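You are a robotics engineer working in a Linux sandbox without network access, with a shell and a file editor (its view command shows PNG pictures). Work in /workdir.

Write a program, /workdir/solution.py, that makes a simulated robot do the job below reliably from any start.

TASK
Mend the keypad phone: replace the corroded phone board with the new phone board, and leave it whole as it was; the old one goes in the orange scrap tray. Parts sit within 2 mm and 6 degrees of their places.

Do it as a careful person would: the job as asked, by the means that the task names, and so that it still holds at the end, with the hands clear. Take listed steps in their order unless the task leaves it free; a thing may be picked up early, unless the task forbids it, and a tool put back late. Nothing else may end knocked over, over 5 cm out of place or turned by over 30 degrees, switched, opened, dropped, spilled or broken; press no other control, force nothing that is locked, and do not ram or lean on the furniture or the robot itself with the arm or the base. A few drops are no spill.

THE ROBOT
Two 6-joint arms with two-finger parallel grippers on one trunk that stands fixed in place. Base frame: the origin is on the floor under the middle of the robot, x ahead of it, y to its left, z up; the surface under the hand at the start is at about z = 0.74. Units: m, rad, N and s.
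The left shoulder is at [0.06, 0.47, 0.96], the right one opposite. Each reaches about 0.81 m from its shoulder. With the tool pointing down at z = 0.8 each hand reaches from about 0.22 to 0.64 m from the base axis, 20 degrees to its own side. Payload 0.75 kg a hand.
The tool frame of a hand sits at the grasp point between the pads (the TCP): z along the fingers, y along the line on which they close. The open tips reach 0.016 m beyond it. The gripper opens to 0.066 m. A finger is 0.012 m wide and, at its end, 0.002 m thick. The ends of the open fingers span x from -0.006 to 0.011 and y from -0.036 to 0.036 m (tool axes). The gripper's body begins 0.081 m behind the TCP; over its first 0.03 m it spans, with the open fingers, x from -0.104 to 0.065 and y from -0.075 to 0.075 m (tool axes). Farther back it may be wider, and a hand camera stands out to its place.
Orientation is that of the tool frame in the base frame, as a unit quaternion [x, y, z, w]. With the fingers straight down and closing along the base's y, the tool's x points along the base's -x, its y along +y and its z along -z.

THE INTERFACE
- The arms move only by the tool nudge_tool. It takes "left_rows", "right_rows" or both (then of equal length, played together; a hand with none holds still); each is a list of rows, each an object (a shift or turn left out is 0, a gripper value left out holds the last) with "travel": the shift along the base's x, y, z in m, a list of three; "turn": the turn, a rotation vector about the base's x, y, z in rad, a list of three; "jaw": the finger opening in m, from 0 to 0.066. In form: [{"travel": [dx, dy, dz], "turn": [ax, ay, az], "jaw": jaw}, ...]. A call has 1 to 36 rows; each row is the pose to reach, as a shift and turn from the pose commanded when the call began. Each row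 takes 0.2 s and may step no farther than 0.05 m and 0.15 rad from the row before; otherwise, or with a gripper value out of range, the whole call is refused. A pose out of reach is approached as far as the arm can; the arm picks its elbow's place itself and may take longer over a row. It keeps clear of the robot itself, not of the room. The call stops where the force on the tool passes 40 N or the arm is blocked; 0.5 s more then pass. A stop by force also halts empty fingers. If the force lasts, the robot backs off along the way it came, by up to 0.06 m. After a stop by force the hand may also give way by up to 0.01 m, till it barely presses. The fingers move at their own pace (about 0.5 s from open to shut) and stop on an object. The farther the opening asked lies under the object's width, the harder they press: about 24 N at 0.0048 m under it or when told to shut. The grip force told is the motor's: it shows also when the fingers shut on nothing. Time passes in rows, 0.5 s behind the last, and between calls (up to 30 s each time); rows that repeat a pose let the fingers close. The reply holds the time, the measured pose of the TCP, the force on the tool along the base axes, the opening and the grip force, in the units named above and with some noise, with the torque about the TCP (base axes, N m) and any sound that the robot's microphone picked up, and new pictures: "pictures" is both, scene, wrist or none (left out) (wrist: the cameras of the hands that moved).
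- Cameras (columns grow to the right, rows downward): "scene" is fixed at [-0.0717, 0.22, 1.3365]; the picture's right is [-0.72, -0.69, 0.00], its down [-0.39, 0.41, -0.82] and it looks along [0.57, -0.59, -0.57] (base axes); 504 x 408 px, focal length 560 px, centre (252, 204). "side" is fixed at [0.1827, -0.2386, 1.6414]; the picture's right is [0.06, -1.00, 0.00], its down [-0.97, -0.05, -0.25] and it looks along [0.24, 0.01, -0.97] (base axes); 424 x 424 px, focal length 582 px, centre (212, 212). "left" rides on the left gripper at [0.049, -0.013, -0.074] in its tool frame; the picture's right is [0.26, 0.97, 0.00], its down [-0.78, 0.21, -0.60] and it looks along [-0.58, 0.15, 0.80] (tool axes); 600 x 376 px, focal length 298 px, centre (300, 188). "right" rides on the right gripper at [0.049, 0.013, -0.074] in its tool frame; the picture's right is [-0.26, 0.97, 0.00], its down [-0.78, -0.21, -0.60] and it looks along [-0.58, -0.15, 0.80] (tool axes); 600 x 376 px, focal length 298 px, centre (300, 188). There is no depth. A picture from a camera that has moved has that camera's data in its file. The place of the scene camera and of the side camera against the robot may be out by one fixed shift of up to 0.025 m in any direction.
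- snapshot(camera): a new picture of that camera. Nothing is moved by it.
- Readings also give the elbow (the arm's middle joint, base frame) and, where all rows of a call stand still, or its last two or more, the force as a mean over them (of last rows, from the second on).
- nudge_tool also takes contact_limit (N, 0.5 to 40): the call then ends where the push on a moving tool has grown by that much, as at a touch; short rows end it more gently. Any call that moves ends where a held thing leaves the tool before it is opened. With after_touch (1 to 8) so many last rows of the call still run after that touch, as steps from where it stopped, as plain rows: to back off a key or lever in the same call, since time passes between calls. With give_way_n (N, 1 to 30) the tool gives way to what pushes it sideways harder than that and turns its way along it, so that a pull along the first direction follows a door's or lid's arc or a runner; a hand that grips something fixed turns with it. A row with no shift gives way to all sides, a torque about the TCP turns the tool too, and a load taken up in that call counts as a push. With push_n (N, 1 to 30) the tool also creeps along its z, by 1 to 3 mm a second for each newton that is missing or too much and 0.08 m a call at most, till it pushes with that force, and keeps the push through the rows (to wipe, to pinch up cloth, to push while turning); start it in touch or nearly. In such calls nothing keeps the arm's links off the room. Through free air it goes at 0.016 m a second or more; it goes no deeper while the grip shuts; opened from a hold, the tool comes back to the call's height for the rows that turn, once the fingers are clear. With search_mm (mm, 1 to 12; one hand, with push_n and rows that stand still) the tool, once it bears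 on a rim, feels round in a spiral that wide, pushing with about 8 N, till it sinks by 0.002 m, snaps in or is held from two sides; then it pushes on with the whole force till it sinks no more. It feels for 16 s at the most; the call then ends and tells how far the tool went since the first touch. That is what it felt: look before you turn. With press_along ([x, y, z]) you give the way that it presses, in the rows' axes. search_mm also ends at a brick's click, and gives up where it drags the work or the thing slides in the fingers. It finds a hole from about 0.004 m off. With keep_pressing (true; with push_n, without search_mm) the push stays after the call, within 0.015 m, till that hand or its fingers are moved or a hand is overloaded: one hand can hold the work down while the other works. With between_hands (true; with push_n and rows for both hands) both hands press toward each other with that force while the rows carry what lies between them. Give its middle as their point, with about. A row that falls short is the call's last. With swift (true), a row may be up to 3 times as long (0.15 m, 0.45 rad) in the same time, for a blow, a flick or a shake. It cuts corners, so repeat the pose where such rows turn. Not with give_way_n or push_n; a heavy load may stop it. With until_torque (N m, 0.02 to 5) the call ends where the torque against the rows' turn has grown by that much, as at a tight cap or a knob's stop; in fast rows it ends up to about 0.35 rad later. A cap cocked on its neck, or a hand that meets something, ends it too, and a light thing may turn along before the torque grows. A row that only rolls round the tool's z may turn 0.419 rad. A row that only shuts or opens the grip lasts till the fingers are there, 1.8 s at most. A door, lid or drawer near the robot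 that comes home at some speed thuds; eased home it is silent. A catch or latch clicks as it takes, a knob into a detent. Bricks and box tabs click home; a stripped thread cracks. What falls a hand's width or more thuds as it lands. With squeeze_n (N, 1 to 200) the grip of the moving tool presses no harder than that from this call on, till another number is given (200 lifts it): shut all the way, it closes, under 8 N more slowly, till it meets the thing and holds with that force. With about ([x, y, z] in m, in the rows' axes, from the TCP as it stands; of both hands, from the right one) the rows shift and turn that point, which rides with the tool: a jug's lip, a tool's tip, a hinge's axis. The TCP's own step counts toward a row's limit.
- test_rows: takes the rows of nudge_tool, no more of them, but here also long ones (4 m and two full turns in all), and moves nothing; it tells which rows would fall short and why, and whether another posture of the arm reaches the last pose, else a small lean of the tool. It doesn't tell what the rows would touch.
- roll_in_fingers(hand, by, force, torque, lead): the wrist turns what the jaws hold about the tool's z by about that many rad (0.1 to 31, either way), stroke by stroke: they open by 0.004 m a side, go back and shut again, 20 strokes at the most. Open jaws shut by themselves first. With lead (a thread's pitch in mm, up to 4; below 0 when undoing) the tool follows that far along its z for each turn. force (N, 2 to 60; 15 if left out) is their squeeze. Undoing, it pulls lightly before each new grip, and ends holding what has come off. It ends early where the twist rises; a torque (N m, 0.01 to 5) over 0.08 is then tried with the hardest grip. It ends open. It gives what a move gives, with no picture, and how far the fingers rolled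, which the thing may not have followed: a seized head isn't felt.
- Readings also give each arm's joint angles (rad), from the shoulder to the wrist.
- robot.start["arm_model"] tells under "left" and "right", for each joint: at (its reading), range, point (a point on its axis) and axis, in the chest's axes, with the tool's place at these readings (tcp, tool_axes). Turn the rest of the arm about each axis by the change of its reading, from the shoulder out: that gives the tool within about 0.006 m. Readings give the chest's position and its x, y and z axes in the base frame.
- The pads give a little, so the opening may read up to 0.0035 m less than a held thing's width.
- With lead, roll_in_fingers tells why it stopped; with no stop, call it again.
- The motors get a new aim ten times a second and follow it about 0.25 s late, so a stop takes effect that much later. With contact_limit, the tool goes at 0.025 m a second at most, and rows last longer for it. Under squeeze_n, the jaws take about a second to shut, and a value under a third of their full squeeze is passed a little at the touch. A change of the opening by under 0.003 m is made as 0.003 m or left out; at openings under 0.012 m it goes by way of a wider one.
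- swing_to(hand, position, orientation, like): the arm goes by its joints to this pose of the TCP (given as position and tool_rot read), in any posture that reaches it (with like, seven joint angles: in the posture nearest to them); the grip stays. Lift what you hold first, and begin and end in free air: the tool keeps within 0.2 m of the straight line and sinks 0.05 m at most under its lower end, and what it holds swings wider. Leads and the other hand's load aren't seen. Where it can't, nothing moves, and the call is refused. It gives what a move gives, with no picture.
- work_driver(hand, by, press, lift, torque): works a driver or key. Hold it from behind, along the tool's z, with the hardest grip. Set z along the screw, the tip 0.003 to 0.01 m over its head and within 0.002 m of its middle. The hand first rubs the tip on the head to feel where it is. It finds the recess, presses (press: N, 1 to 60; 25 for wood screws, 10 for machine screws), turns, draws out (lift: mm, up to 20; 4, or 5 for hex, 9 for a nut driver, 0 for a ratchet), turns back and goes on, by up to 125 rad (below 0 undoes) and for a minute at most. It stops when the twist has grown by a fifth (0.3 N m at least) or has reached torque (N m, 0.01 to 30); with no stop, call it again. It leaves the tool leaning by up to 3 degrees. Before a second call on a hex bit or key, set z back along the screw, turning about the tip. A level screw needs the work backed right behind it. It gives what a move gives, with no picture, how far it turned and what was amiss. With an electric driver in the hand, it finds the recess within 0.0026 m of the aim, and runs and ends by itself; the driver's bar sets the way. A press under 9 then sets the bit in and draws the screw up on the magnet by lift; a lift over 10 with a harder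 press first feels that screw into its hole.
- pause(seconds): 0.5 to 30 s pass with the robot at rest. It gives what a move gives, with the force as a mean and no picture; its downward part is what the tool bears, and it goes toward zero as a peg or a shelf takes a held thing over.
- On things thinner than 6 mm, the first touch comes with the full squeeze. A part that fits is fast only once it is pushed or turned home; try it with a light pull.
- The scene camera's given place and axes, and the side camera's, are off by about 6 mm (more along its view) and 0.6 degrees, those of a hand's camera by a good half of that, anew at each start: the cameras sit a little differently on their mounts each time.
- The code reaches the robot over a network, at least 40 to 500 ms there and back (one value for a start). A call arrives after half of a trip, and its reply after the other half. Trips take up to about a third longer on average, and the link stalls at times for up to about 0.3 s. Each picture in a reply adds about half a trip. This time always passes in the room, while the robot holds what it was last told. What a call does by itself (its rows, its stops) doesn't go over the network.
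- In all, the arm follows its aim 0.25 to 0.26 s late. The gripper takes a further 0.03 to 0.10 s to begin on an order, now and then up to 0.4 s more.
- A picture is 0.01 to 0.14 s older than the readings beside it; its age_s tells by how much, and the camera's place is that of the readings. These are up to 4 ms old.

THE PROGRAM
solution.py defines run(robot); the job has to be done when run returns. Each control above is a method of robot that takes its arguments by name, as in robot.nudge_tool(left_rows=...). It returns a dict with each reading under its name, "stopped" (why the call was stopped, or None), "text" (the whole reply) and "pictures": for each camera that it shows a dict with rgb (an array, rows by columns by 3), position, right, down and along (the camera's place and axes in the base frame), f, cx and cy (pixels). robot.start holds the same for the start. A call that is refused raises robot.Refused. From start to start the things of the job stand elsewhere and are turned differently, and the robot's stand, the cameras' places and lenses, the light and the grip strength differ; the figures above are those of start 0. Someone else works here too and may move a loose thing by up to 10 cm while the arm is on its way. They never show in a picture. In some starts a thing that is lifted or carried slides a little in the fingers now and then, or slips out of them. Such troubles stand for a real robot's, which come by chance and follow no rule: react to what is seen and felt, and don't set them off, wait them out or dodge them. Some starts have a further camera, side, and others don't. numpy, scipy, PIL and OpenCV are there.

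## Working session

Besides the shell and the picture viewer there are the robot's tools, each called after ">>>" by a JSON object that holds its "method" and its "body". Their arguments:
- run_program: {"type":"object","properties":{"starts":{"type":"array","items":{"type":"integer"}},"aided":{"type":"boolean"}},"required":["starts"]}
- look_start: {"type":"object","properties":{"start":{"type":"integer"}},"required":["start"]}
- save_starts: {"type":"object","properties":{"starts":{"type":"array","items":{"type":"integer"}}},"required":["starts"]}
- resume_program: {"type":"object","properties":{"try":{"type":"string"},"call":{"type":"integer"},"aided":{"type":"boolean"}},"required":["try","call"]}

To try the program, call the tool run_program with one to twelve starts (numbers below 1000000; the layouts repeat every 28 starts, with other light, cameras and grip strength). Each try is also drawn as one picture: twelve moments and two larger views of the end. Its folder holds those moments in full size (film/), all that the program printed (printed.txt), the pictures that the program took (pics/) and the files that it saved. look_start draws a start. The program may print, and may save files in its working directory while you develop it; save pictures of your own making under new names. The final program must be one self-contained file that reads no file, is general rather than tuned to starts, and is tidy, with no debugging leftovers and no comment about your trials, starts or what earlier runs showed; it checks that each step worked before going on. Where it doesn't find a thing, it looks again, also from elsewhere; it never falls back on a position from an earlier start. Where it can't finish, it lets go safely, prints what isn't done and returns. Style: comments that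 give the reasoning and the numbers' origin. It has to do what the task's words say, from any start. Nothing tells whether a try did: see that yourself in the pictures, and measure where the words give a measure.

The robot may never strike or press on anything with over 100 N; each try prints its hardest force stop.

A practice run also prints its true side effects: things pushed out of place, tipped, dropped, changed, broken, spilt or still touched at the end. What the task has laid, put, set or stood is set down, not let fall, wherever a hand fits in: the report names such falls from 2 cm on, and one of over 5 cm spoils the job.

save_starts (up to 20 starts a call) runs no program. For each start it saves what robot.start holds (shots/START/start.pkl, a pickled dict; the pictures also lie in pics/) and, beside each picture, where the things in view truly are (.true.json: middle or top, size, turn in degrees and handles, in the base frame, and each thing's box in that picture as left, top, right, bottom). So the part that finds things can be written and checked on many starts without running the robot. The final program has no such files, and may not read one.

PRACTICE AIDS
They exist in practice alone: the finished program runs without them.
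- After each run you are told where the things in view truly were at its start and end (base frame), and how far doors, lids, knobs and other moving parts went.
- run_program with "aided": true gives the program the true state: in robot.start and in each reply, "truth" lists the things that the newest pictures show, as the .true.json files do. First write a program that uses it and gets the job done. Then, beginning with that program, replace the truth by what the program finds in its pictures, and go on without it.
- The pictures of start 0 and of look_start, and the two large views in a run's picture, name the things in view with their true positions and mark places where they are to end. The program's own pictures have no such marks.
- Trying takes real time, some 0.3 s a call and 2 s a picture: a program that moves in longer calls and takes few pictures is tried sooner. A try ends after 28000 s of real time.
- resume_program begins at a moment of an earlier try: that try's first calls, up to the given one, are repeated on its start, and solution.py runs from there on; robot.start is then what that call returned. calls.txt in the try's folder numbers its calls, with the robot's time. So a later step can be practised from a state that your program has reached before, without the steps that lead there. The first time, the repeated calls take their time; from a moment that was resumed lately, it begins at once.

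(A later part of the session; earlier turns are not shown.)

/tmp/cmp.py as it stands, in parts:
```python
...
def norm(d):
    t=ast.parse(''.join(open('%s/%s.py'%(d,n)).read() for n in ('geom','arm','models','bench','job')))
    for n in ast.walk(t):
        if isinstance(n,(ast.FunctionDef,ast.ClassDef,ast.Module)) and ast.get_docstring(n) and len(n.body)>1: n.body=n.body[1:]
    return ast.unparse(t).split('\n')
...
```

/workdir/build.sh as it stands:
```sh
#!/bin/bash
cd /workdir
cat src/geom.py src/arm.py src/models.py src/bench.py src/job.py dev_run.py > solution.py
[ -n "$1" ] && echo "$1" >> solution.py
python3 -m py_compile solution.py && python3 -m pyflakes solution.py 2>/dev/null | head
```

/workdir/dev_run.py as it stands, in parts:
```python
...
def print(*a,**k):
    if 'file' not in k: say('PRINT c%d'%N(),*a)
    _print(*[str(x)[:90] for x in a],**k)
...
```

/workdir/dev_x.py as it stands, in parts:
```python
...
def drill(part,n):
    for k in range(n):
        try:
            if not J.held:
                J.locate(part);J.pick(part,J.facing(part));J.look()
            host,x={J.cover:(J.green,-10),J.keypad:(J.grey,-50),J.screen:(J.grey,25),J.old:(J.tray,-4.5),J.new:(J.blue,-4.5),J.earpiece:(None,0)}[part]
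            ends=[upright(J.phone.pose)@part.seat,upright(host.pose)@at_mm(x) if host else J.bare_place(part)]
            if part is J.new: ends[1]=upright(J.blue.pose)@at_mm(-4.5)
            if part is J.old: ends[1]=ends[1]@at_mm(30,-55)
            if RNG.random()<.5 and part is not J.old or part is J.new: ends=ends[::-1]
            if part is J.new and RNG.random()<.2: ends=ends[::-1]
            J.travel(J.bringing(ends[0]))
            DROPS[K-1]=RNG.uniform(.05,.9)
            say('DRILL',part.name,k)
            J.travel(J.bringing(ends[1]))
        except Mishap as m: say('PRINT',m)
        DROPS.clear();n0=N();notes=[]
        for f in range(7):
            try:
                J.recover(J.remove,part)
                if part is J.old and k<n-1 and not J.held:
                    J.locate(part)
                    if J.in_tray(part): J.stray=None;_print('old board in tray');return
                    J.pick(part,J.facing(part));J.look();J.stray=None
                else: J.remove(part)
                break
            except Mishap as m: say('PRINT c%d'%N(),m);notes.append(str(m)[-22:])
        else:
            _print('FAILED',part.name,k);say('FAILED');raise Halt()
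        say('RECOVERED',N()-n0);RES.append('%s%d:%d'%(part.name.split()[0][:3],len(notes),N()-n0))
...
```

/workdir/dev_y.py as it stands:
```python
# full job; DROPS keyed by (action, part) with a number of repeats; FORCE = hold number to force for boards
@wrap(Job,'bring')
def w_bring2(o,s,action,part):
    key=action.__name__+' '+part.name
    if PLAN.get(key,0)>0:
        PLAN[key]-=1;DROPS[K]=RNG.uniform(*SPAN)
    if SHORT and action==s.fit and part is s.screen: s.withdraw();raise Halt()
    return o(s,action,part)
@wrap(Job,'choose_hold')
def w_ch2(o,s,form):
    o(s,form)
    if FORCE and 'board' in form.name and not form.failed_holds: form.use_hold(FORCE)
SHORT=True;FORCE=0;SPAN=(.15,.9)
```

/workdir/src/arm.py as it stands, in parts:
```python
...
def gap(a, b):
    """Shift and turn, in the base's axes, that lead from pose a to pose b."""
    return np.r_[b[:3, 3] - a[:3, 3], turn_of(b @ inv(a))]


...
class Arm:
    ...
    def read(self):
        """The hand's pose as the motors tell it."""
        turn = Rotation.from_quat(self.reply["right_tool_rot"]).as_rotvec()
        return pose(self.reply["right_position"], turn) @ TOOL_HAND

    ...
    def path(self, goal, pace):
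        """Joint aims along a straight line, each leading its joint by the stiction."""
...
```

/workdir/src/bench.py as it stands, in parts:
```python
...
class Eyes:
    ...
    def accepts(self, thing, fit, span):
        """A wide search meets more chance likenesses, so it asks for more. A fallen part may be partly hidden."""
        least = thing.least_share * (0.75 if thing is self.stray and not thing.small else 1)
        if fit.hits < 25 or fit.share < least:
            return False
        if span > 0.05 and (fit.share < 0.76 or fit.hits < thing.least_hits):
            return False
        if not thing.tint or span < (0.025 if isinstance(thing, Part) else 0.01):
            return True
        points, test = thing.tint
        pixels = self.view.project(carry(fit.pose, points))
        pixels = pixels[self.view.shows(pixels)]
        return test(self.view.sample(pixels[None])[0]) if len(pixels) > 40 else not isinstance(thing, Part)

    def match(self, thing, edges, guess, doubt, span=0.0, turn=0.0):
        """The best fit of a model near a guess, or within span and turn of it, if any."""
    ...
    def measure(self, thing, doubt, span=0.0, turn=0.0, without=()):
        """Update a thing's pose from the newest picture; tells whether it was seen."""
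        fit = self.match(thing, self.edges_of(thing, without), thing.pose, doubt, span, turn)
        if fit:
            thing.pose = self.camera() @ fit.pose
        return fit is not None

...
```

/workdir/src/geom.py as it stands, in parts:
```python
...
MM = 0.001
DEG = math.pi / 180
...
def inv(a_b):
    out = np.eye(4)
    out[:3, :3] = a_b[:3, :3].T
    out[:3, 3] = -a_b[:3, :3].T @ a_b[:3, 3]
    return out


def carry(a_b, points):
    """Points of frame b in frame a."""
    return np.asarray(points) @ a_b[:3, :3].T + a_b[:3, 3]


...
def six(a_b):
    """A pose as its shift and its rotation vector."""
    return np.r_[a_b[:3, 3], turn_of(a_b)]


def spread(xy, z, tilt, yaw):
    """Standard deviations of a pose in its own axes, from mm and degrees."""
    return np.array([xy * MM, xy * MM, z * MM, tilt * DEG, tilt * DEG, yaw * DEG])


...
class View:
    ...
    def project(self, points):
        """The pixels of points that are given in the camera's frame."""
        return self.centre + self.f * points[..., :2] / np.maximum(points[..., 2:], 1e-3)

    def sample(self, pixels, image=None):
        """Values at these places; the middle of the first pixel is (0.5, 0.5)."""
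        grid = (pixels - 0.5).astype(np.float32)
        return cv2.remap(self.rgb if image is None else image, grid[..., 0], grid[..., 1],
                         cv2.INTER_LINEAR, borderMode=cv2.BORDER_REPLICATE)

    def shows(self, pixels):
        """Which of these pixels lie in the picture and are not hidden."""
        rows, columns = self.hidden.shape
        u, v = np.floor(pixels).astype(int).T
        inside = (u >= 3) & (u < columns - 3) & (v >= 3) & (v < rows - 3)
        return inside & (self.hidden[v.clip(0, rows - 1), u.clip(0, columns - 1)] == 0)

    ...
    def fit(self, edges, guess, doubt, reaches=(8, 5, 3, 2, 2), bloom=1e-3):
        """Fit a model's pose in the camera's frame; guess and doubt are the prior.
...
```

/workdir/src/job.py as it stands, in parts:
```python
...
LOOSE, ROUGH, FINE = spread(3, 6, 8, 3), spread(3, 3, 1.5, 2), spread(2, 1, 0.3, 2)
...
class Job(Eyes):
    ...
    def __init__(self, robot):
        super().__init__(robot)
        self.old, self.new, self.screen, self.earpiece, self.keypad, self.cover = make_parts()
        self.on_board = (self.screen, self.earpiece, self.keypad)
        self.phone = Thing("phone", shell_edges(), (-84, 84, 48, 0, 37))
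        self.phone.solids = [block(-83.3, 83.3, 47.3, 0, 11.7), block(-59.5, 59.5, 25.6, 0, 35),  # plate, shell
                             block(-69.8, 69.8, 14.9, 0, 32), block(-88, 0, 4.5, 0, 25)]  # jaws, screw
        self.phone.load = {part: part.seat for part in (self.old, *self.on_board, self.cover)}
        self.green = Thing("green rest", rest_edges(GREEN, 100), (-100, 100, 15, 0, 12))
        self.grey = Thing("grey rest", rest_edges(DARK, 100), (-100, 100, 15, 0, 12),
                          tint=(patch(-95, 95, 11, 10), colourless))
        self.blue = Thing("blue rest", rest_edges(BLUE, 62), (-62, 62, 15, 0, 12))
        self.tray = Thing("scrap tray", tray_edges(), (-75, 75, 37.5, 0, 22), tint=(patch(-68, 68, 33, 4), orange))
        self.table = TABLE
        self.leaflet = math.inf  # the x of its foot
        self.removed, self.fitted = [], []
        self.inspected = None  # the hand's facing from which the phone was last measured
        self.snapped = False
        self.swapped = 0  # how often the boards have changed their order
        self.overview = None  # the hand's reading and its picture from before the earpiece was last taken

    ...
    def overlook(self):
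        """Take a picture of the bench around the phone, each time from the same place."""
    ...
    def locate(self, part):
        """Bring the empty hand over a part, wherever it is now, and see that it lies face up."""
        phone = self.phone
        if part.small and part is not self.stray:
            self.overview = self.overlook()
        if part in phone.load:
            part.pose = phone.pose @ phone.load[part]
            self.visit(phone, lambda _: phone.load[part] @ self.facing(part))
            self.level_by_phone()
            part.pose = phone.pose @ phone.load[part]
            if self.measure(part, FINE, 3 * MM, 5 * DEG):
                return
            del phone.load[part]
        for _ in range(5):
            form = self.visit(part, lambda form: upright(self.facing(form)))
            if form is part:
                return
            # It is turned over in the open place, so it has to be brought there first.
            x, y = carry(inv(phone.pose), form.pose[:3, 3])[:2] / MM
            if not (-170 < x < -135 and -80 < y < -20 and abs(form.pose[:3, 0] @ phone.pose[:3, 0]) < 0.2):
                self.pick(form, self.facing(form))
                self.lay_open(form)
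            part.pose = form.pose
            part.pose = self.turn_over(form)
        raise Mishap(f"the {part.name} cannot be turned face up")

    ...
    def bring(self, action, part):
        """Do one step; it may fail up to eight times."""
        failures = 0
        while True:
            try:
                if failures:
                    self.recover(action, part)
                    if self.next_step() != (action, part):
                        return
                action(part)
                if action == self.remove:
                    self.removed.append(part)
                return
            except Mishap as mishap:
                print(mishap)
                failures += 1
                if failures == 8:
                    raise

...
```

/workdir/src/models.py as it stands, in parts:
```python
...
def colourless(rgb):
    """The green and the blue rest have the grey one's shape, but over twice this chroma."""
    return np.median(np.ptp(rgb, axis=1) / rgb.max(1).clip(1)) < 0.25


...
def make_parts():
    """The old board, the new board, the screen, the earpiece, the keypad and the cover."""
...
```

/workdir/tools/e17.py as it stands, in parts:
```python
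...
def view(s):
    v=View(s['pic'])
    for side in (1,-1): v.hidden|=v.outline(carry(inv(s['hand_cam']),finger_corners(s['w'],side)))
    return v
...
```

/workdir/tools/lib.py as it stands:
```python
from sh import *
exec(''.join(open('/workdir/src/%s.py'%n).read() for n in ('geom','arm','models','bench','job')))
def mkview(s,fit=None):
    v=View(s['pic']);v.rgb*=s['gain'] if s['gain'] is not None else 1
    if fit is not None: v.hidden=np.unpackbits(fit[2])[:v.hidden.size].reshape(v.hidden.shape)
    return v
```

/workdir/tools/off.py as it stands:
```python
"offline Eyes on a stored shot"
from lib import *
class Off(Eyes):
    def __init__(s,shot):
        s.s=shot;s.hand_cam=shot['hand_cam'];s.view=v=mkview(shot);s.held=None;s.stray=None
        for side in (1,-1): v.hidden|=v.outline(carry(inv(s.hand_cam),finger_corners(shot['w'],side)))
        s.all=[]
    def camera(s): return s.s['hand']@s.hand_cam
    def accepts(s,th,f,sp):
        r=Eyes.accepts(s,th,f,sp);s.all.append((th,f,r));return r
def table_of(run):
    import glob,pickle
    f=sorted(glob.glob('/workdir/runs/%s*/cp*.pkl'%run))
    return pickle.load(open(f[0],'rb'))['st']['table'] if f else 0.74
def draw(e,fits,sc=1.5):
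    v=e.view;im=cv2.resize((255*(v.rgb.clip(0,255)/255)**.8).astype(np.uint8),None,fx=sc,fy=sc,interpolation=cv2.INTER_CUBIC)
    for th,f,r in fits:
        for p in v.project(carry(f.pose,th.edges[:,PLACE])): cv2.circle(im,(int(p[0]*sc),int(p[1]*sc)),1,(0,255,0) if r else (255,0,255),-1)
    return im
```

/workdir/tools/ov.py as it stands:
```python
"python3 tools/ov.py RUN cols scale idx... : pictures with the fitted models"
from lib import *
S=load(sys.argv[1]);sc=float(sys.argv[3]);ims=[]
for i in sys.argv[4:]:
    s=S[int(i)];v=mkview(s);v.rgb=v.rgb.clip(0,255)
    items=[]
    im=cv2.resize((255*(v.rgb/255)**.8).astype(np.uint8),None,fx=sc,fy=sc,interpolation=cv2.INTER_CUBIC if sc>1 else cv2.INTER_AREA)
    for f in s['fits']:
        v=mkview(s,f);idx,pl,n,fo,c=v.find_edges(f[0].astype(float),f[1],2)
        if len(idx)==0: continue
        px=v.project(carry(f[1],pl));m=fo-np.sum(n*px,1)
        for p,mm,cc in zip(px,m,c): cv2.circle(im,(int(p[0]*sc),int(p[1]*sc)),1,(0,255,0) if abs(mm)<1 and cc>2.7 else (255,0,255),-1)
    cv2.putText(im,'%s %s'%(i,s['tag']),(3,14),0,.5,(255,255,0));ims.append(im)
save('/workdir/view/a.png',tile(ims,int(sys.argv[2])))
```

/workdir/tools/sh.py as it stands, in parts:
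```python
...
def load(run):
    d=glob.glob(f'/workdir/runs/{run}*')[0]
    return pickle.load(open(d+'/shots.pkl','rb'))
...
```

```bash
cd /workdir; sed -n '90,146p;366,380p;528,537p' runs/061_start111/out.txt | cut -c1-170; grep -A32 "PRINT.*not seen under" runs/061_start102/out.txt | cut -c1-170 | grep "#"
```

```text
STEP 2 earpiece
    move c83 travel<overlook<locate [0.0 0.0 162.2|0.0 0.0 0.0] err [0.3 0.5 1.5|0.3 -0.2 -0.1] b -1.4 w 44.2
    move c84 travel<overlook<locate [0.0 0.0 10.0|0.0 0.0 0.0] err [0.9 0.5 1.1|0.0 -0.0 0.1] b -1.0 w 44.2
    move c87 travel<overlook<locate [90.6 85.1 -15.9|0.1 0.9 2.2] err [-1.5 1.9 1.8|0.2 -0.2 -0.2] b -0.4 w 66.0
    move c89 travel<visit<locate [12.0 18.3 -101.8|-0.2 0.2 0.2] err [0.5 -3.0 -1.5|-0.1 0.1 0.0] b -0.9 w 66.0
    move c90 travel<visit<locate [-0.5 3.0 -18.5|0.1 -0.1 -0.0] err [1.4 0.2 0.5|-0.1 -0.0 0.0] b 1.4 w 66.0
  #20 c91 measure<spot<follow phone 603 0.91  d [1.3 -0.9 -0.1|0.2 -0.0 -0.6] hand [50.7 2.1 70.6|-0.5 -0.1 0.7] sd [ 0.7s
  #20 c91 measure<locate<remove earpiece 48 1.00  d [0.1 -0.1 -0.0|0.0 -0.0 -0.0] hand [-0.1 2.2 28.8|-0.5 -0.1 0.7] sd [ 0.1s
    move c92 grip<pick<remove [0.1 -2.2 -20.0|0.5 0.1 -0.7] err [0.2 -0.4 0.2|0.0 0.0 -0.2] b 1.0 w 32.8
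  #21 c93 measure<sight<grip phone 329 0.75  d [-0.1 0.0 -0.2|0.0 0.1 0.1] hand [51.0 -0.6 51.1|-0.0 -0.1 -0.4] sd [ 0.0s
  #21 c93 measure<spot<follow earpiece 48 1.00  d [-0.1 -0.1 0.0|0.0 -0.0 -0.0] hand [0.4 -0.5 9.3|-0.0 -0.1 -0.3] sd [ 0.1s
    settle 1 calls [0.4 -0.5 2.5|-0.0 -0.1 -0.3] -> [-0.7 0.4 1.3|0.1 0.2 0.1] b -0.1
    move c95 grip<pick<remove [0.7 -0.4 -6.6|-0.1 -0.2 -0.1] err [0.1 -0.6 1.2|0.0 0.0 0.3] b 0.1 w 25.0
    settle 1 calls [0.1 -0.6 2.7|0.0 0.0 0.3] -> [0.3 -0.2 0.2|0.0 -0.2 -0.0] b 0.7
  #22 c98 measure<sight<close_on phone 296 0.89  d [0.2 -0.5 0.1|-0.2 -0.1 0.1] hand [51.3 -0.1 42.4|0.2 -0.1 -0.1] sd [ 0.0s
  #22 c98 measure<spot<follow earpiece 48 1.00  d [-0.1 0.1 -0.0|0.0 -0.0 0.1] hand [0.7 -0.0 0.6|0.2 -0.1 -0.2] sd [ 0.0s
    settle 6 calls [0.7 -0.0 0.6|0.2 -0.1 -0.2] -> [-0.2 0.1 -0.2|-0.2 -0.4 -0.1] b -0.1
  #23 c106 measure<sight<close_on phone 297 0.90  d [-0.1 0.4 0.4|0.0 -0.1 -0.0] hand [50.6 -0.3 41.3|-0.2 -0.3 -0.0] sd [ 0.0s
  #23 c106 measure<spot<follow earpiece 48 1.00  d [-0.0 -0.1 -0.0|0.0 -0.0 -0.0] hand [0.1 -0.1 -0.5|-0.2 -0.3 -0.1] sd [ 0.0s
    settle 1 calls [0.1 -0.1 -0.5|-0.2 -0.3 -0.1] -> [0.2 -0.0 -0.3|-0.1 -0.4 -0.1] b 0.2
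  #24 c109 measure<sight<close_on phone 296 0.89  d [-0.0 0.2 -0.0|0.1 -0.1 -0.0] hand [50.8 -0.1 41.5|-0.1 -0.4 -0.0] sd [ 0.0s
  #24 c109 measure<spot<follow earpiece 48 1.00  d [0.0 -0.0 -0.0|0.0 -0.0 0.0] hand [0.3 -0.0 -0.3|-0.1 -0.4 -0.1] sd [ 0.0s
    jaws c110 [2.0 0.6 3.1|0.0 -0.1 -0.0] w 0.0 g 18.8 b -0.3
PRINT c110 the fingers did not close on the earpiece
    jaws c112 [1.3 0.3 -0.3|0.1 -0.3 -0.2] w 4.0 g 0.1 b -0.1
    move c113 travel<recover [0.0 0.0 21.2|0.0 0.0 0.0] err [1.3 0.8 1.5|0.1 -0.1 -0.0] b -1.7 w 4.0
    move c114 travel<recover [-1.3 -0.8 -1.5|-0.0 1.1 0.0] err [1.1 1.0 3.6|-0.1 -0.1 0.2] b -0.5 w 4.0
    move c115 travel<overlook<locate [0.0 0.0 116.4|0.0 0.0 0.0] err [0.0 -0.3 1.3|0.1 -0.1 -0.1] b -1.2 w 4.0
    move c116 travel<overlook<locate [-16.7 -22.4 -1.3|-0.0 0.2 0.1] err [-0.8 -1.1 0.1|-0.2 -0.0 -0.0] b 0.2 w 65.8
    settle 1 calls [1.9 -4.5 -1.8|0.0 0.2 -0.2] -> [0.0 -0.3 -0.1|-0.1 0.2 -0.1] b 0.1
    move c119 travel<visit<locate [13.3 17.0 -101.8|0.3 0.0 -0.1] err [0.6 2.0 0.3|0.0 0.2 -0.0] b -0.6 w 65.8
    move c120 travel<visit<locate [-0.6 -2.0 -20.3|-0.0 -0.2 0.0] err [0.7 0.9 0.6|0.0 -0.2 0.1] b 1.0 w 65.8
  #26 c121 measure<spot<follow phone 596 0.90  d [0.0 -0.1 -0.1|0.1 0.1 -0.3] hand [51.5 1.3 70.6|-0.0 -0.1 0.4] sd [ 0.6s
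  #26 c121 measure<locate<remove earpiece 48 1.00  d [0.1 0.2 -0.0|0.0 -0.0 -0.1] hand [0.7 1.1 28.8|-0.0 -0.1 0.5] sd [ 0.1s
    move c122 grip<pick<remove [-0.7 -1.1 -20.0|0.0 0.1 -0.5] err [-0.7 0.1 -1.7|-0.1 0.1 -0.2] b 0.9 w 42.5
  #27 c123 measure<sight<grip phone 451 0.79  d [-0.4 0.0 0.0|-0.1 0.1 0.3] hand [50.4 -0.0 49.0|-0.1 -0.0 -0.5] sd [ 0.0s
  #27 c123 measure<spot<follow earpiece 48 1.00  d [-0.1 -0.0 -0.0|0.0 -0.0 -0.2] hand [-0.3 -0.2 7.2|-0.1 -0.0 -0.3] sd [ 0.1s
    settle 0 calls [-0.3 -0.2 0.4|-0.1 -0.0 -0.3] -> [-0.3 -0.2 0.4|-0.1 -0.0 -0.3] b 0.9
    move c124 grip<pick<remove [0.3 0.1 -5.7|0.1 0.0 0.3] err [0.3 0.7 -0.1|0.2 -0.0 0.2] b 0.5 w 24.5
    settle 7 calls [0.3 0.8 1.4|0.2 -0.0 0.2] -> [0.4 -0.1 0.3|0.2 -0.1 -0.3] b 0.5
  #28 c133 measure<sight<close_on phone 290 0.88  d [0.4 -0.1 -0.2|0.0 -0.1 0.0] hand [51.0 0.3 42.2|0.2 0.0 -0.6] sd [ 0.0s
  #28 c133 measure<spot<follow earpiece 48 1.00  d [0.0 -0.0 -0.0|0.0 -0.0 0.0] hand [0.2 0.1 0.4|0.2 0.0 -0.3] sd [ 0.0s
    jaws c134 [-0.1 0.1 1.0|0.0 0.0 0.0] w 15.4 g 8.4 b -0.5
    move c135 pick<remove [0.0 0.0 4.0|0.0 0.0 0.0] err [0.7 -0.4 -0.8|-0.1 -0.0 0.0] b -0.7 w 15.4
    move c136 pick<remove [-0.7 0.4 4.8|0.1 0.0 -0.0] err [0.7 -0.5 0.8|-0.1 -0.2 -0.0] b 0.3 w 15.4
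  #29 c137 check_hold<look<remove earpiece 43 1.00  d [-0.5 0.3 0.0|-0.0 -0.0 -0.1] hand [0.6 -0.1 1.4|0.2 0.0 -0.2] sd [ 0.0s
    move c138 travel<set_down<lay_aside [0.0 0.0 6.4|0.0 0.0 0.0] err [0.6 0.6 1.4|0.2 -0.5 -0.0] b -0.8 w 15.4
    move c139 travel<set_down<lay_aside [-161.5 -1.0 -1.5|-0.0 0.7 0.4] err [-0.1 -1.8 -0.7|-0.4 0.4 0.4] b -0.6 w 15.4
    move c140 set_down<lay_aside<remove [3.1 3.9 -44.5|0.4 -0.4 -0.4] err [-0.9 -0.1 0.1|-0.1 0.1 -0.4] b -0.3 w 15.4
    settle 1 calls [0.4 0.8 5.1|-0.1 0.1 -0.4] -> [-0.2 0.9 -0.2|-0.2 0.1 -0.0] b 0.4
    sink c142 3.0 [-1.1 0.2 -2.6|0.1 0.3 0.1] b 0.8
    deepen c143 [-1.4 -1.2 -2.2|-0.3 0.5 0.1] b 0.3
    deepen c144 [0.0 0.0 -0.2|0.0 0.0 0.0] b 3.0
    jaws c146 [0.9 0.0 -0.2|-0.1 -0.1 -0.5] w 25.4 g 0.2 b -0.2
    move c147 let_go<set_down<lay_aside [0.0 0.0 10.8|0.0 0.0 0.0] err [0.1 -0.0 -1.6|-0.1 0.2 -0.1] b -1.8 w 25.4
  #30 c148 measure<lay_aside<remove earpiece 48 1.00  d [1.1 0.4 0.0|0.0 -0.0 0.3] hand [0.9 0.3 11.3|0.2 0.3 -1.1] sd [ 0.1s
CHECKPOINT 3 call 149
  SEATED True free -0.00 earpiece [0.0 -0.4 -0.0|-0.0 -0.0 -0.5]
CHECKPOINT 8 call 385
STEP 8 keypad
    move c386 travel<visit<inspect [-76.2 0.0 10.0|0.0 0.0 0.0] err [-0.8 -0.5 -1.7|-0.5 0.3 -0.2] b 0.0 w 25.4
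    move c389 travel<visit<inspect [6.6 1.5 -5.9|-0.1 -0.0 -7.3] err [0.8 0.5 1.9|-0.4 0.1 0.5] b -0.3 w 25.4
  #78 c390 measure<spot<follow phone 438 0.87  d [-0.7 0.6 -0.3|-0.5 0.9 0.4] hand [-39.6 -0.4 71.7|0.1 -0.7 0.1] sd [ 0.6s
  #78 c390 measure<inspect<fit phone 107 0.89  d [0.1 -0.0 0.5|-0.2 -0.4 -0.0] hand [-39.2 -0.6 71.5|0.2 -0.3 0.1] sd [ 0.0s
  #78 c390 inspect<fit new board 173 0.92  d [-0.1 -0.7 -0.1|0.1 -0.1 -0.8] hand [-34.5 -0.3 35.1|0.1 -0.2 1.0] sd [ 0.1s
  #78 c390 inspect<fit screen 134 1.00  d [-0.3 -0.0 -0.0|0.4 0.1 -0.6] hand [-60.5 -0.7 30.9|-0.3 -0.4 1.5] sd [ 0.1s
  SEATED True free 0.17 screen [-0.3 -0.0 -0.0|0.4 0.1 -0.6]
  #78 c390 inspect<fit earpiece 42 0.88 BAD d [0.5 -0.9 0.0|0.0 -0.0 0.1] hand [-90.2 0.7 29.8|0.1 -0.2 0.9] sd [ 0.1s
PRINT c390 not in its seat: earpiece
    jaws c392 [0.1 0.1 0.1|0.0 -0.1 -0.0] w 28.6 g 0.1 b -0.2
    move c393 travel<recover [0.0 0.0 -1.7|-0.1 0.3 -0.0] err [-0.2 -0.2 0.3|0.1 -0.2 0.0] b 0.2 w 28.6
CHECKPOINT 9 call 394
  #108 c535 measure<spot<follow phone 705 0.94  d [0.6 0.9 0.3|-0.0 -0.0 -0.0] hand [-40.9 -0.4 68.1|0.0 0.5 0.0] sd [ 0.7s
  #108 c535 measure<inspect<fit phone 153 0.88  d [-0.2 -0.1 0.2|0.1 -0.2 -0.2] hand [-40.5 -0.2 68.0|-0.1 0.7 0.2] sd [ 0.0s
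  #108 c535 inspect<fit new board 25 0.78  d [0.0 -0.3 -0.0|0.0 0.0 -0.6] hand [-36.0 -0.2 31.5|-0.1 0.7 0.8] sd [ 0.1s
  #108 c535 inspect<fit screen 191 1.00  d [-0.3 -0.3 -0.3|0.6 0.2 -0.6] hand [-62.1 -0.3 27.4|-0.7 0.5 1.3] sd [ 0.1s
  SEATED True free -0.01 screen [-0.3 -0.3 -0.3|0.6 0.2 -0.6]
  #108 c535 inspect<fit earpiece 40 0.83 BAD d [0.0 -1.2 0.0|0.0 -0.0 0.0] hand [-91.2 0.9 26.2|-0.1 0.7 0.8] sd [ 0.1s
  #108 c535 inspect<fit keypad 282 0.95  d [-0.7 -0.6 -0.2|1.0 0.2 0.2] hand [-10.8 0.8 25.2|-1.1 0.5 0.0] sd [ 0.1s
  SEATED True free 0.26 keypad [-0.7 -0.6 -0.2|1.0 0.2 0.2]
PRINT c535 not in its seat: earpiece
    jaws c537 [0.0 0.1 0.1|0.0 -0.1 -0.0] w 44.3 g 0.1 b 0.1
  #63 c362 measure<spot<follow phone 466 0.87  d [-0.2 0.1 -0.2|-0.0 0.1 -0.1] hand [41.5 -0.4 72.1|-0.2 -0.4 0.2] sd [ 0.6s
  #63 c362 measure<inspect<fit phone 170 0.98  d [0.0 0.0 -0.1|-0.1 0.1 -0.0] hand [41.4 -0.5 72.2|-0.1 -0.4 0.3] sd [ 0.0s
  #63 c362 inspect<fit new board 200 0.87  d [0.4 -0.1 -0.1|0.1 -0.0 0.1] hand [45.5 -0.4 35.7|-0.2 -0.4 0.1] sd [ 0.1s
  #63 c362 inspect<fit screen 96 0.71  d [0.7 0.3 -0.1|0.2 -0.2 0.0] hand [18.6 -0.6 31.7|-0.4 -0.2 0.1] sd [ 0.1s
  #65 c369 measure<spot<follow earpiece 0 0.00 BAD d [0.0 0.0 0.0|0.0 -0.0 -0.0] hand [-1.3 -0.9 67.8|1.2 -1.0 -0.1] sd [ 0.1s
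  #67 c376 seek_by_change<seek<visit earpiece 41 0.85 BAD d [0.1 -3.5 0.7|-0.0 0.0 -80.2] hand [4.3 8.7 77.3|0.2 -0.1 80.4] sd [ 0.1s
  #67 c376 seek_by_change<seek<visit earpiece 41 0.85 BAD d [2.3 0.5 -2.0|-0.0 0.0 -80.3] hand [2.9 6.2 68.0|0.2 -0.1 80.5] sd [ 0.1s
  #67 c376 seek_by_change<seek<visit earpiece 40 0.83 BAD d [8.0 9.1 -4.9|-0.0 -0.0 -81.0] hand [-0.9 -0.2 43.9|0.3 -0.1 81.2] sd [ 0.1s
  #67 c376 seek_by_change<seek<visit overturned earpiece 62 0.78 BAD d [-10.5 23.7 -7.6|-0.0 0.0 91.8] hand [-30.5 -18.9 85.6|-0.3 0.1 88.5] sd [ 0.1s
  #67 c376 seek_by_change<seek<visit overturned earpiece 64 0.80 BAD d [-6.7 25.4 -6.5|-0.0 0.0 91.8] hand [-27.1 -14.7 72.5|-0.3 0.1 88.4] sd [ 0.1s
  #67 c376 seek_by_change<seek<visit overturned earpiece 58 0.72 BAD d [12.1 16.1 -2.3|0.0 -0.0 17.2] hand [-6.1 -4.6 41.3|0.1 -0.2 -17.0] sd [ 0.2s
  #67 c376 seek_by_change<seek<visit tipped earpiece 63 0.79 BAD d [12.4 7.1 23.1|0.0 0.0 -16.3] hand [0.8 -13.6 54.9|0.1 -0.2 16.5] sd [ 0.1s
  #67 c376 seek_by_change<seek<visit tipped earpiece 60 0.75 BAD d [-4.3 22.6 1.7|0.0 0.0 -88.4] hand [24.3 12.4 64.3|0.3 -0.1 88.6] sd [ 0.1s
  #67 c376 seek_by_change<seek<visit tipped earpiece 64 0.80 BAD d [15.4 20.6 -4.3|0.0 0.0 1.4] hand [-8.0 -10.5 43.3|0.1 -0.2 -1.2] sd [ 0.1s
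  #67 c376 seek_by_change<seek<visit standing earpiece 72 0.90 BAD d [4.3 -1.5 -5.3|-0.0 0.0 -0.7] hand [5.2 -4.7 83.3|0.1 -0.2 0.9] sd [ 0.1s
  #67 c376 seek_by_change<seek<visit standing earpiece 71 0.89 BAD d [6.2 2.5 -9.0|-0.0 0.0 -0.7] hand [2.7 -3.8 75.0|0.1 -0.2 0.9] sd [ 0.1s
  #67 c376 seek_by_change<seek<visit standing earpiece 66 0.82 BAD d [13.0 26.1 -7.5|-0.0 0.0 0.8] hand [-5.6 -16.2 46.5|0.1 -0.2 -0.6] sd [ 0.1s
```

```bash
cd /workdir/tools; python3 ov.py 061_start102 2 1 61 62 65 66 67 68; cp ../view/a.png ../view/b.png; python3 ov.py 061_start111 2 1 24 78 108 23; grep -A75 "PRINT.*not seen under" ../runs/061_start102/out.txt | tail -44 | grep -v BAD| cut -c1-170
```

```text
    move c377 travel<seek_by_change<seek [-38.9 1.3 -1.0|-0.1 0.2 -0.2] err [-1.8 -1.7 -2.9|-0.1 0.3 0.2] b 0.3 w 65.9
    move c379 travel<seek_by_change<seek [5.2 -91.2 2.9|0.1 -0.3 -0.2] err [-0.2 -2.1 -0.2|-0.5 0.2 -0.2] b 0.0 w 65.9
    move c381 travel<seek_by_change<seek [-39.8 2.1 0.2|0.5 -0.2 0.2] err [-1.2 3.0 -0.3|-0.1 0.0 -0.0] b -0.5 w 65.9
    move c383 travel<seek_by_change<seek [16.5 -178.4 0.3|2.0 -26.0 0.0] err [2.6 -1.2 4.6|-0.7 -1.1 -0.6] b -0.8 w 65.9
```

View /workdir/view/b.png

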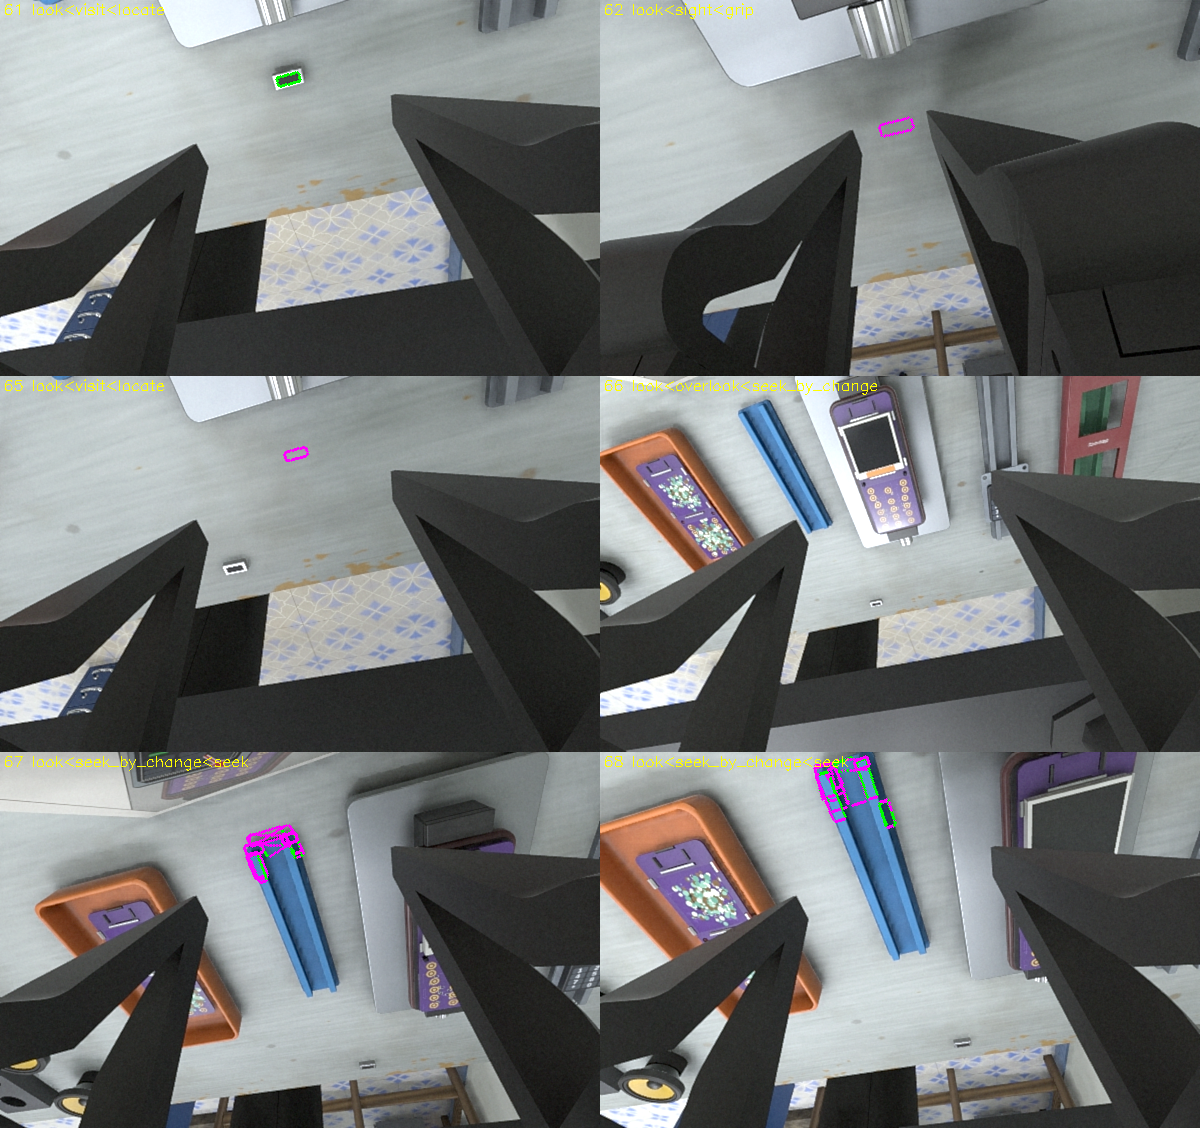

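View /workdir/view/a.png

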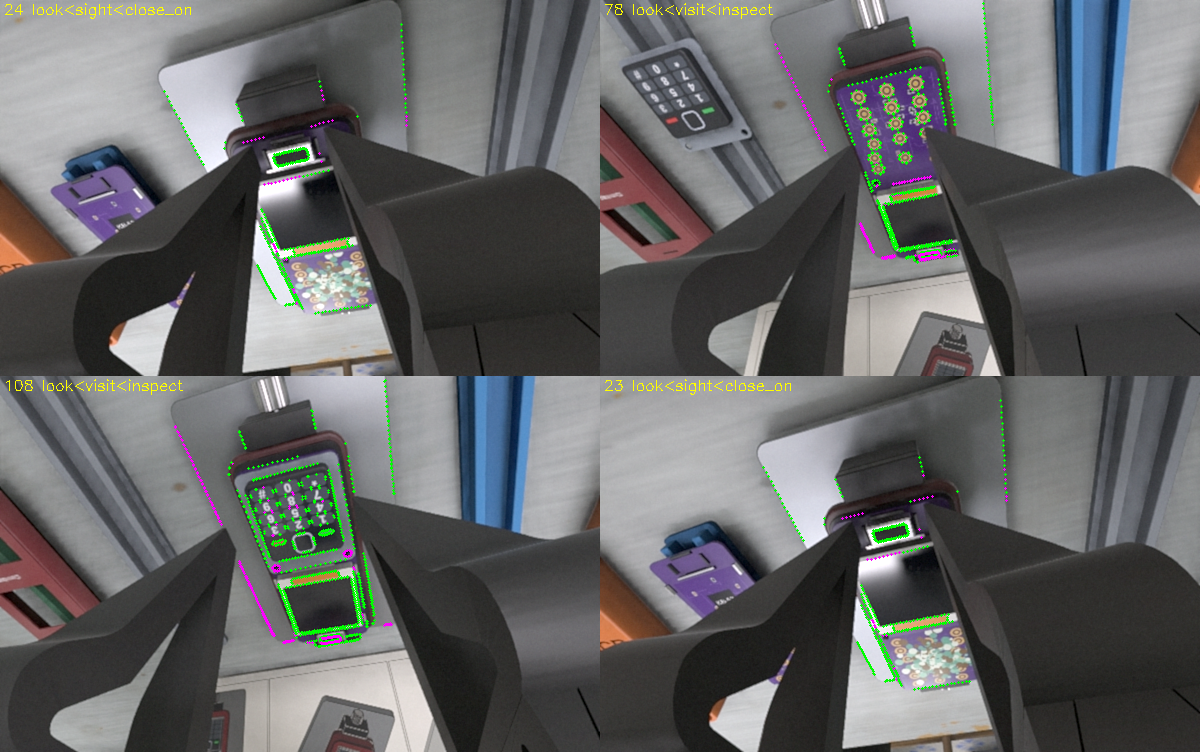

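```bash
cd /workdir; grep -h "inspect<fit earpiece" runs/061_*/out.txt | awk '{print $5,$6,$7=="BAD"?"BAD":"", $(NF-9), $(NF-8)}' | sort | uniq -c | sort -k3 | head -0; for r in runs/061_*; do echo -n "$r: "; grep -h "inspect<fit earpiece" $r/out.txt | awk '{printf "%s ",$6}'; echo; done; cd tools; cat > empty.py <<'E'
from off import *
import glob,os
old,new,screen,ear,keypad,cover=make_parts()
ear.least_share=0.1
for run in sorted(os.path.basename(p) for p in glob.glob('/workdir/runs/061_*')):
    S=load(run);out=[]
    for i,s in enumerate(S):
        if s['tag'].startswith('look<visit<inspect') and len(s['fits']) in (2,3,4):
            e=Off(s);phone=e.camera()@s['fits'][1][1]
            f=e.match(ear,ear.edges,phone@ear.seat,spread(2,1,2,2),3*MM,3*DEG)
            out.append('%d:%s'%(len(s['fits']),'%d/%.2f'%(f.hits,f.share) if f else '-'))
    print(run,out)
E
python3 empty.py
```

```text
runs/061_start100: 1.00 1.00 1.00 
runs/061_start101: 1.00 1.00 1.00 
runs/061_start102: 1.00 1.00 1.00 
runs/061_start103: 1.00 1.00 1.00 
runs/061_start104: 1.00 1.00 1.00 
runs/061_start105: 1.00 1.00 1.00 
runs/061_start106: 1.00 1.00 1.00 
runs/061_start107: 1.00 1.00 1.00 
runs/061_start108: 1.00 1.00 1.00 
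runs/061_start109: 1.00 1.00 1.00 
runs/061_start110: 1.00 1.00 1.00 
runs/061_start111: 1.00 0.88 1.00 1.00 1.00 0.83 1.00 1.00 1.00 
061_start100 ['2:36/0.75', '3:-', '4:39/0.81', '3:42/0.88']
061_start101 ['2:37/0.77', '3:27/0.56', '4:45/0.94', '3:44/0.92']
061_start102 ['2:33/0.69', '3:25/0.52', '4:43/0.90', '4:40/0.83', '3:42/0.88']
061_start103 ['2:37/0.77', '3:26/0.54', '4:41/0.85', '3:42/0.88']
061_start104 ['2:36/0.75', '3:26/0.54', '4:46/0.96', '3:42/0.88']
061_start105 ['2:30/0.62', '3:26/0.54', '4:40/0.83', '3:45/0.94']
061_start106 ['2:26/0.54', '3:-', '4:41/0.85', '3:42/0.88']
061_start107 ['2:30/0.62', '3:26/0.54', '4:43/0.90', '3:41/0.85']
061_start108 ['2:-', '3:26/0.54', '4:43/0.90', '3:43/0.90']
061_start109 ['2:29/0.60', '3:28/0.58', '4:45/0.94', '3:42/0.88']
061_start110 ['2:36/0.75', '3:26/0.54', '4:46/0.96', '3:41/0.85']
061_start111 ['2:31/0.65', '3:26/0.54', '4:42/0.88', '3:42/0.88']
```

```bash
cd /workdir/tools; cat > empty.py <<'E'
from off import *
import glob,os
old,new,screen,ear,keypad,cover=make_parts()
ear.least_share=0.1
def ratio(e,f):
    px=e.view.project(carry(f.pose,ear.tint[0]));px=px[e.view.shows(px)];rgb=e.view.sample(px[None])[0]
    d,l=np.percentile(rgb.mean(1),(25,62));return '%.1f%s'%(l/d,'' if colourless(rgb[rgb.mean(1)>=l]) else 'C')
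for run in sorted(os.path.basename(p) for p in glob.glob('/workdir/runs/061_*')):
    S=load(run);out=[]
    for i,s in enumerate(S):
        if s['tag'].startswith('look<visit<inspect') and len(s['fits'])>=4:
            e=Off(s);phone=e.camera()@s['fits'][1][1]
            f=e.match(ear,ear.edges,phone@ear.seat,spread(2,1,2,2),3*MM,3*DEG)
            o=six(inv(phone@ear.seat)@e.camera()@f.pose)[:2]*1e3
            out.append('%d:%s'%(len(s['fits']),'%.2f %.0f %.1f,%.1f r%s'%(f.share,f.strength,*o,ratio(e,f)) if f else '-'))
    print(run[-3:],' | '.join(out))
E
python3 empty.py
```

```text
100 4:0.81 187 -3.9,-0.2 r2.1 | 5:1.00 347 0.3,-0.4 r4.2 | 5:1.00 241 -0.3,-0.3 r1.8 | 6:1.00 242 -0.4,-0.2 r1.7
101 4:0.94 250 -4.3,3.0 r2.4 | 5:1.00 385 -0.2,-0.8 r4.4 | 5:1.00 285 -1.4,-0.7 r2.2 | 6:1.00 277 -1.5,-0.7 r2.1
102 4:0.90 196 -3.9,-3.0 r1.4 | 4:0.83 169 -4.0,3.6 r1.4 | 5:1.00 332 0.2,-0.5 r4.1 | 5:1.00 248 -0.8,-0.2 r2.0 | 6:1.00 244 -1.0,-0.4 r1.9
103 4:0.85 201 -4.7,-0.3 r2.6 | 5:1.00 354 0.1,0.0 r4.8 | 5:1.00 244 -0.9,0.1 r1.7 | 6:1.00 242 -1.4,0.2 r1.8
104 4:0.96 247 -4.2,-0.8 r2.0 | 5:1.00 361 -0.1,-0.3 r4.3 | 5:1.00 277 -0.8,0.1 r2.0 | 6:1.00 267 -0.7,-0.0 r2.0
105 4:0.83 179 -3.5,-2.6 r1.5 | 5:1.00 350 -0.4,-0.9 r4.2 | 5:1.00 261 -1.5,-0.6 r2.2 | 6:1.00 258 -1.5,-0.7 r2.1
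106 4:0.85 181 -4.4,-0.6 r1.4 | 5:1.00 309 -0.5,-0.8 r4.1 | 5:1.00 220 -1.2,-0.9 r1.7 | 6:1.00 221 -1.6,-0.2 r1.8
107 4:0.90 207 -4.8,-0.4 r2.1 | 5:1.00 333 0.3,0.1 r4.6 | 5:1.00 242 -0.9,0.1 r1.9 | 6:1.00 241 -1.2,0.3 r1.9
108 4:0.90 201 -4.6,-0.9 r1.7 | 5:1.00 352 -0.3,-0.5 r4.8 | 5:1.00 251 -1.2,-0.3 r1.9 | 6:1.00 256 -1.5,-0.2 r1.9
109 4:0.94 222 -4.0,-0.9 r1.5 | 5:1.00 368 0.7,-0.2 r4.4 | 5:1.00 265 -0.6,0.1 r1.7 | 6:1.00 265 -0.7,0.3 r1.8
110 4:0.96 226 -4.1,-1.2 r2.3 | 5:1.00 338 0.3,0.3 r4.4 | 5:1.00 257 -0.6,0.3 r2.1 | 6:1.00 249 -0.9,0.4 r1.9
111 4:0.88 187 -4.3,-1.8 r2.3 | 5:1.00 324 -0.3,-1.6 r4.8 | 5:0.88 204 0.3,-2.4 r1.1 | 5:1.00 323 0.1,-1.6 r4.8 | 5:1.00 322 -0.3,-1.9 r4.6 | 5:1.00 225 -1.2,-1.8 r1.7 | 6:0.88 200 0.0,-2.1 r1.3 | 6:1.00 325 -0.8,-1.5 r4.9 | 6:1.00 325 -0.4,-1.1 r4.9 | 6:1.00 222 -1.0,-1.0 r1.6
```

```bash
cd /workdir && cat > tools/ed.py <<'E'
def edit(name,pairs):
    p='/workdir/src/%s.py'%name;s=open(p).read()
    for old,new in pairs:
        assert s.count(old)==1,(name,s.count(old),old)
        s=s.replace(old,new)
    open(p,'w').write(s)
E
cd tools; python3 - <<'E'
from ed import *
edit('bench',[('''        """A wide search meets more chance likenesses, so it asks for more. A fallen part may be partly hidden."""
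        least = thing.least_share * (0.75 if thing is self.stray and not thing.small else 1)
        if fit.hits < 25 or fit.share < least:
''','''        """A wide search meets more chance likenesses, so it asks for more.

        Less is asked of a fallen part, which may be partly hidden; of the earpiece only where its place is known.
        """
        lenient = (span <= 3 * MM and not self.stray) if thing.small else thing is self.stray
        if fit.hits < 25 or fit.share < thing.least_share * (0.75 if lenient else 1):
''')])
edit('job',[('''        if part.small and part is not self.stray:
            self.overview = self.overlook()
''','''        if part.small and not self.overview:
            self.overview = self.overlook()
'''),
('''            part.pose = phone.pose @ phone.load[part]
            if self.measure(part, FINE, 3 * MM, 5 * DEG):
                return
''','''            part.pose = expected = phone.pose @ phone.load[part]
            # A dark gap 4 mm from the earpiece's seat looks like its grille, so the place has to agree too.
            if self.measure(part, FINE, 3 * MM, 5 * DEG) and np.linalg.norm(gap(expected, part.pose)[:2]) < 3 * MM:
                return
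'''),
('''        failures = 0
        while True:
''','''        failures, self.overview = 0, None
        while True:
'''),
("# the hand's reading and its picture from before the earpiece was last taken","# the hand's reading and its picture from before the earpiece is taken"),
])
E
cd ..; sed -i 's/^                J.locate(part);J.pick(part,J.facing(part));J.look()$/                J.overview=None;J.locate(part);J.pick(part,J.facing(part));J.look()/' dev_x.py; grep -n overview dev_x.py dev_y.py; grep -h "measure<locate<" runs/06[1]*/out.txt runs/04[0-9]*/out.txt | sed 's/.*measure<locate<[a-z]* //; s/|.*//' | awk '{n=NF; gsub(/\[/,"",$(n-2)); d=sqrt($(n-2)^2+$(n-1)^2); k=$1; if(d>m[k])m[k]=d; c[k]++} END{for(k in m)print k,c[k],m[k]}'; ./build.sh
```

```text
dev_x.py:6:                J.overview=None;J.locate(part);J.pick(part,J.facing(part));J.look()
screen 30 0.316228
front 38 7.26911
earpiece 40 0.223607
old 32 0.608276
keypad 37 0.2
```

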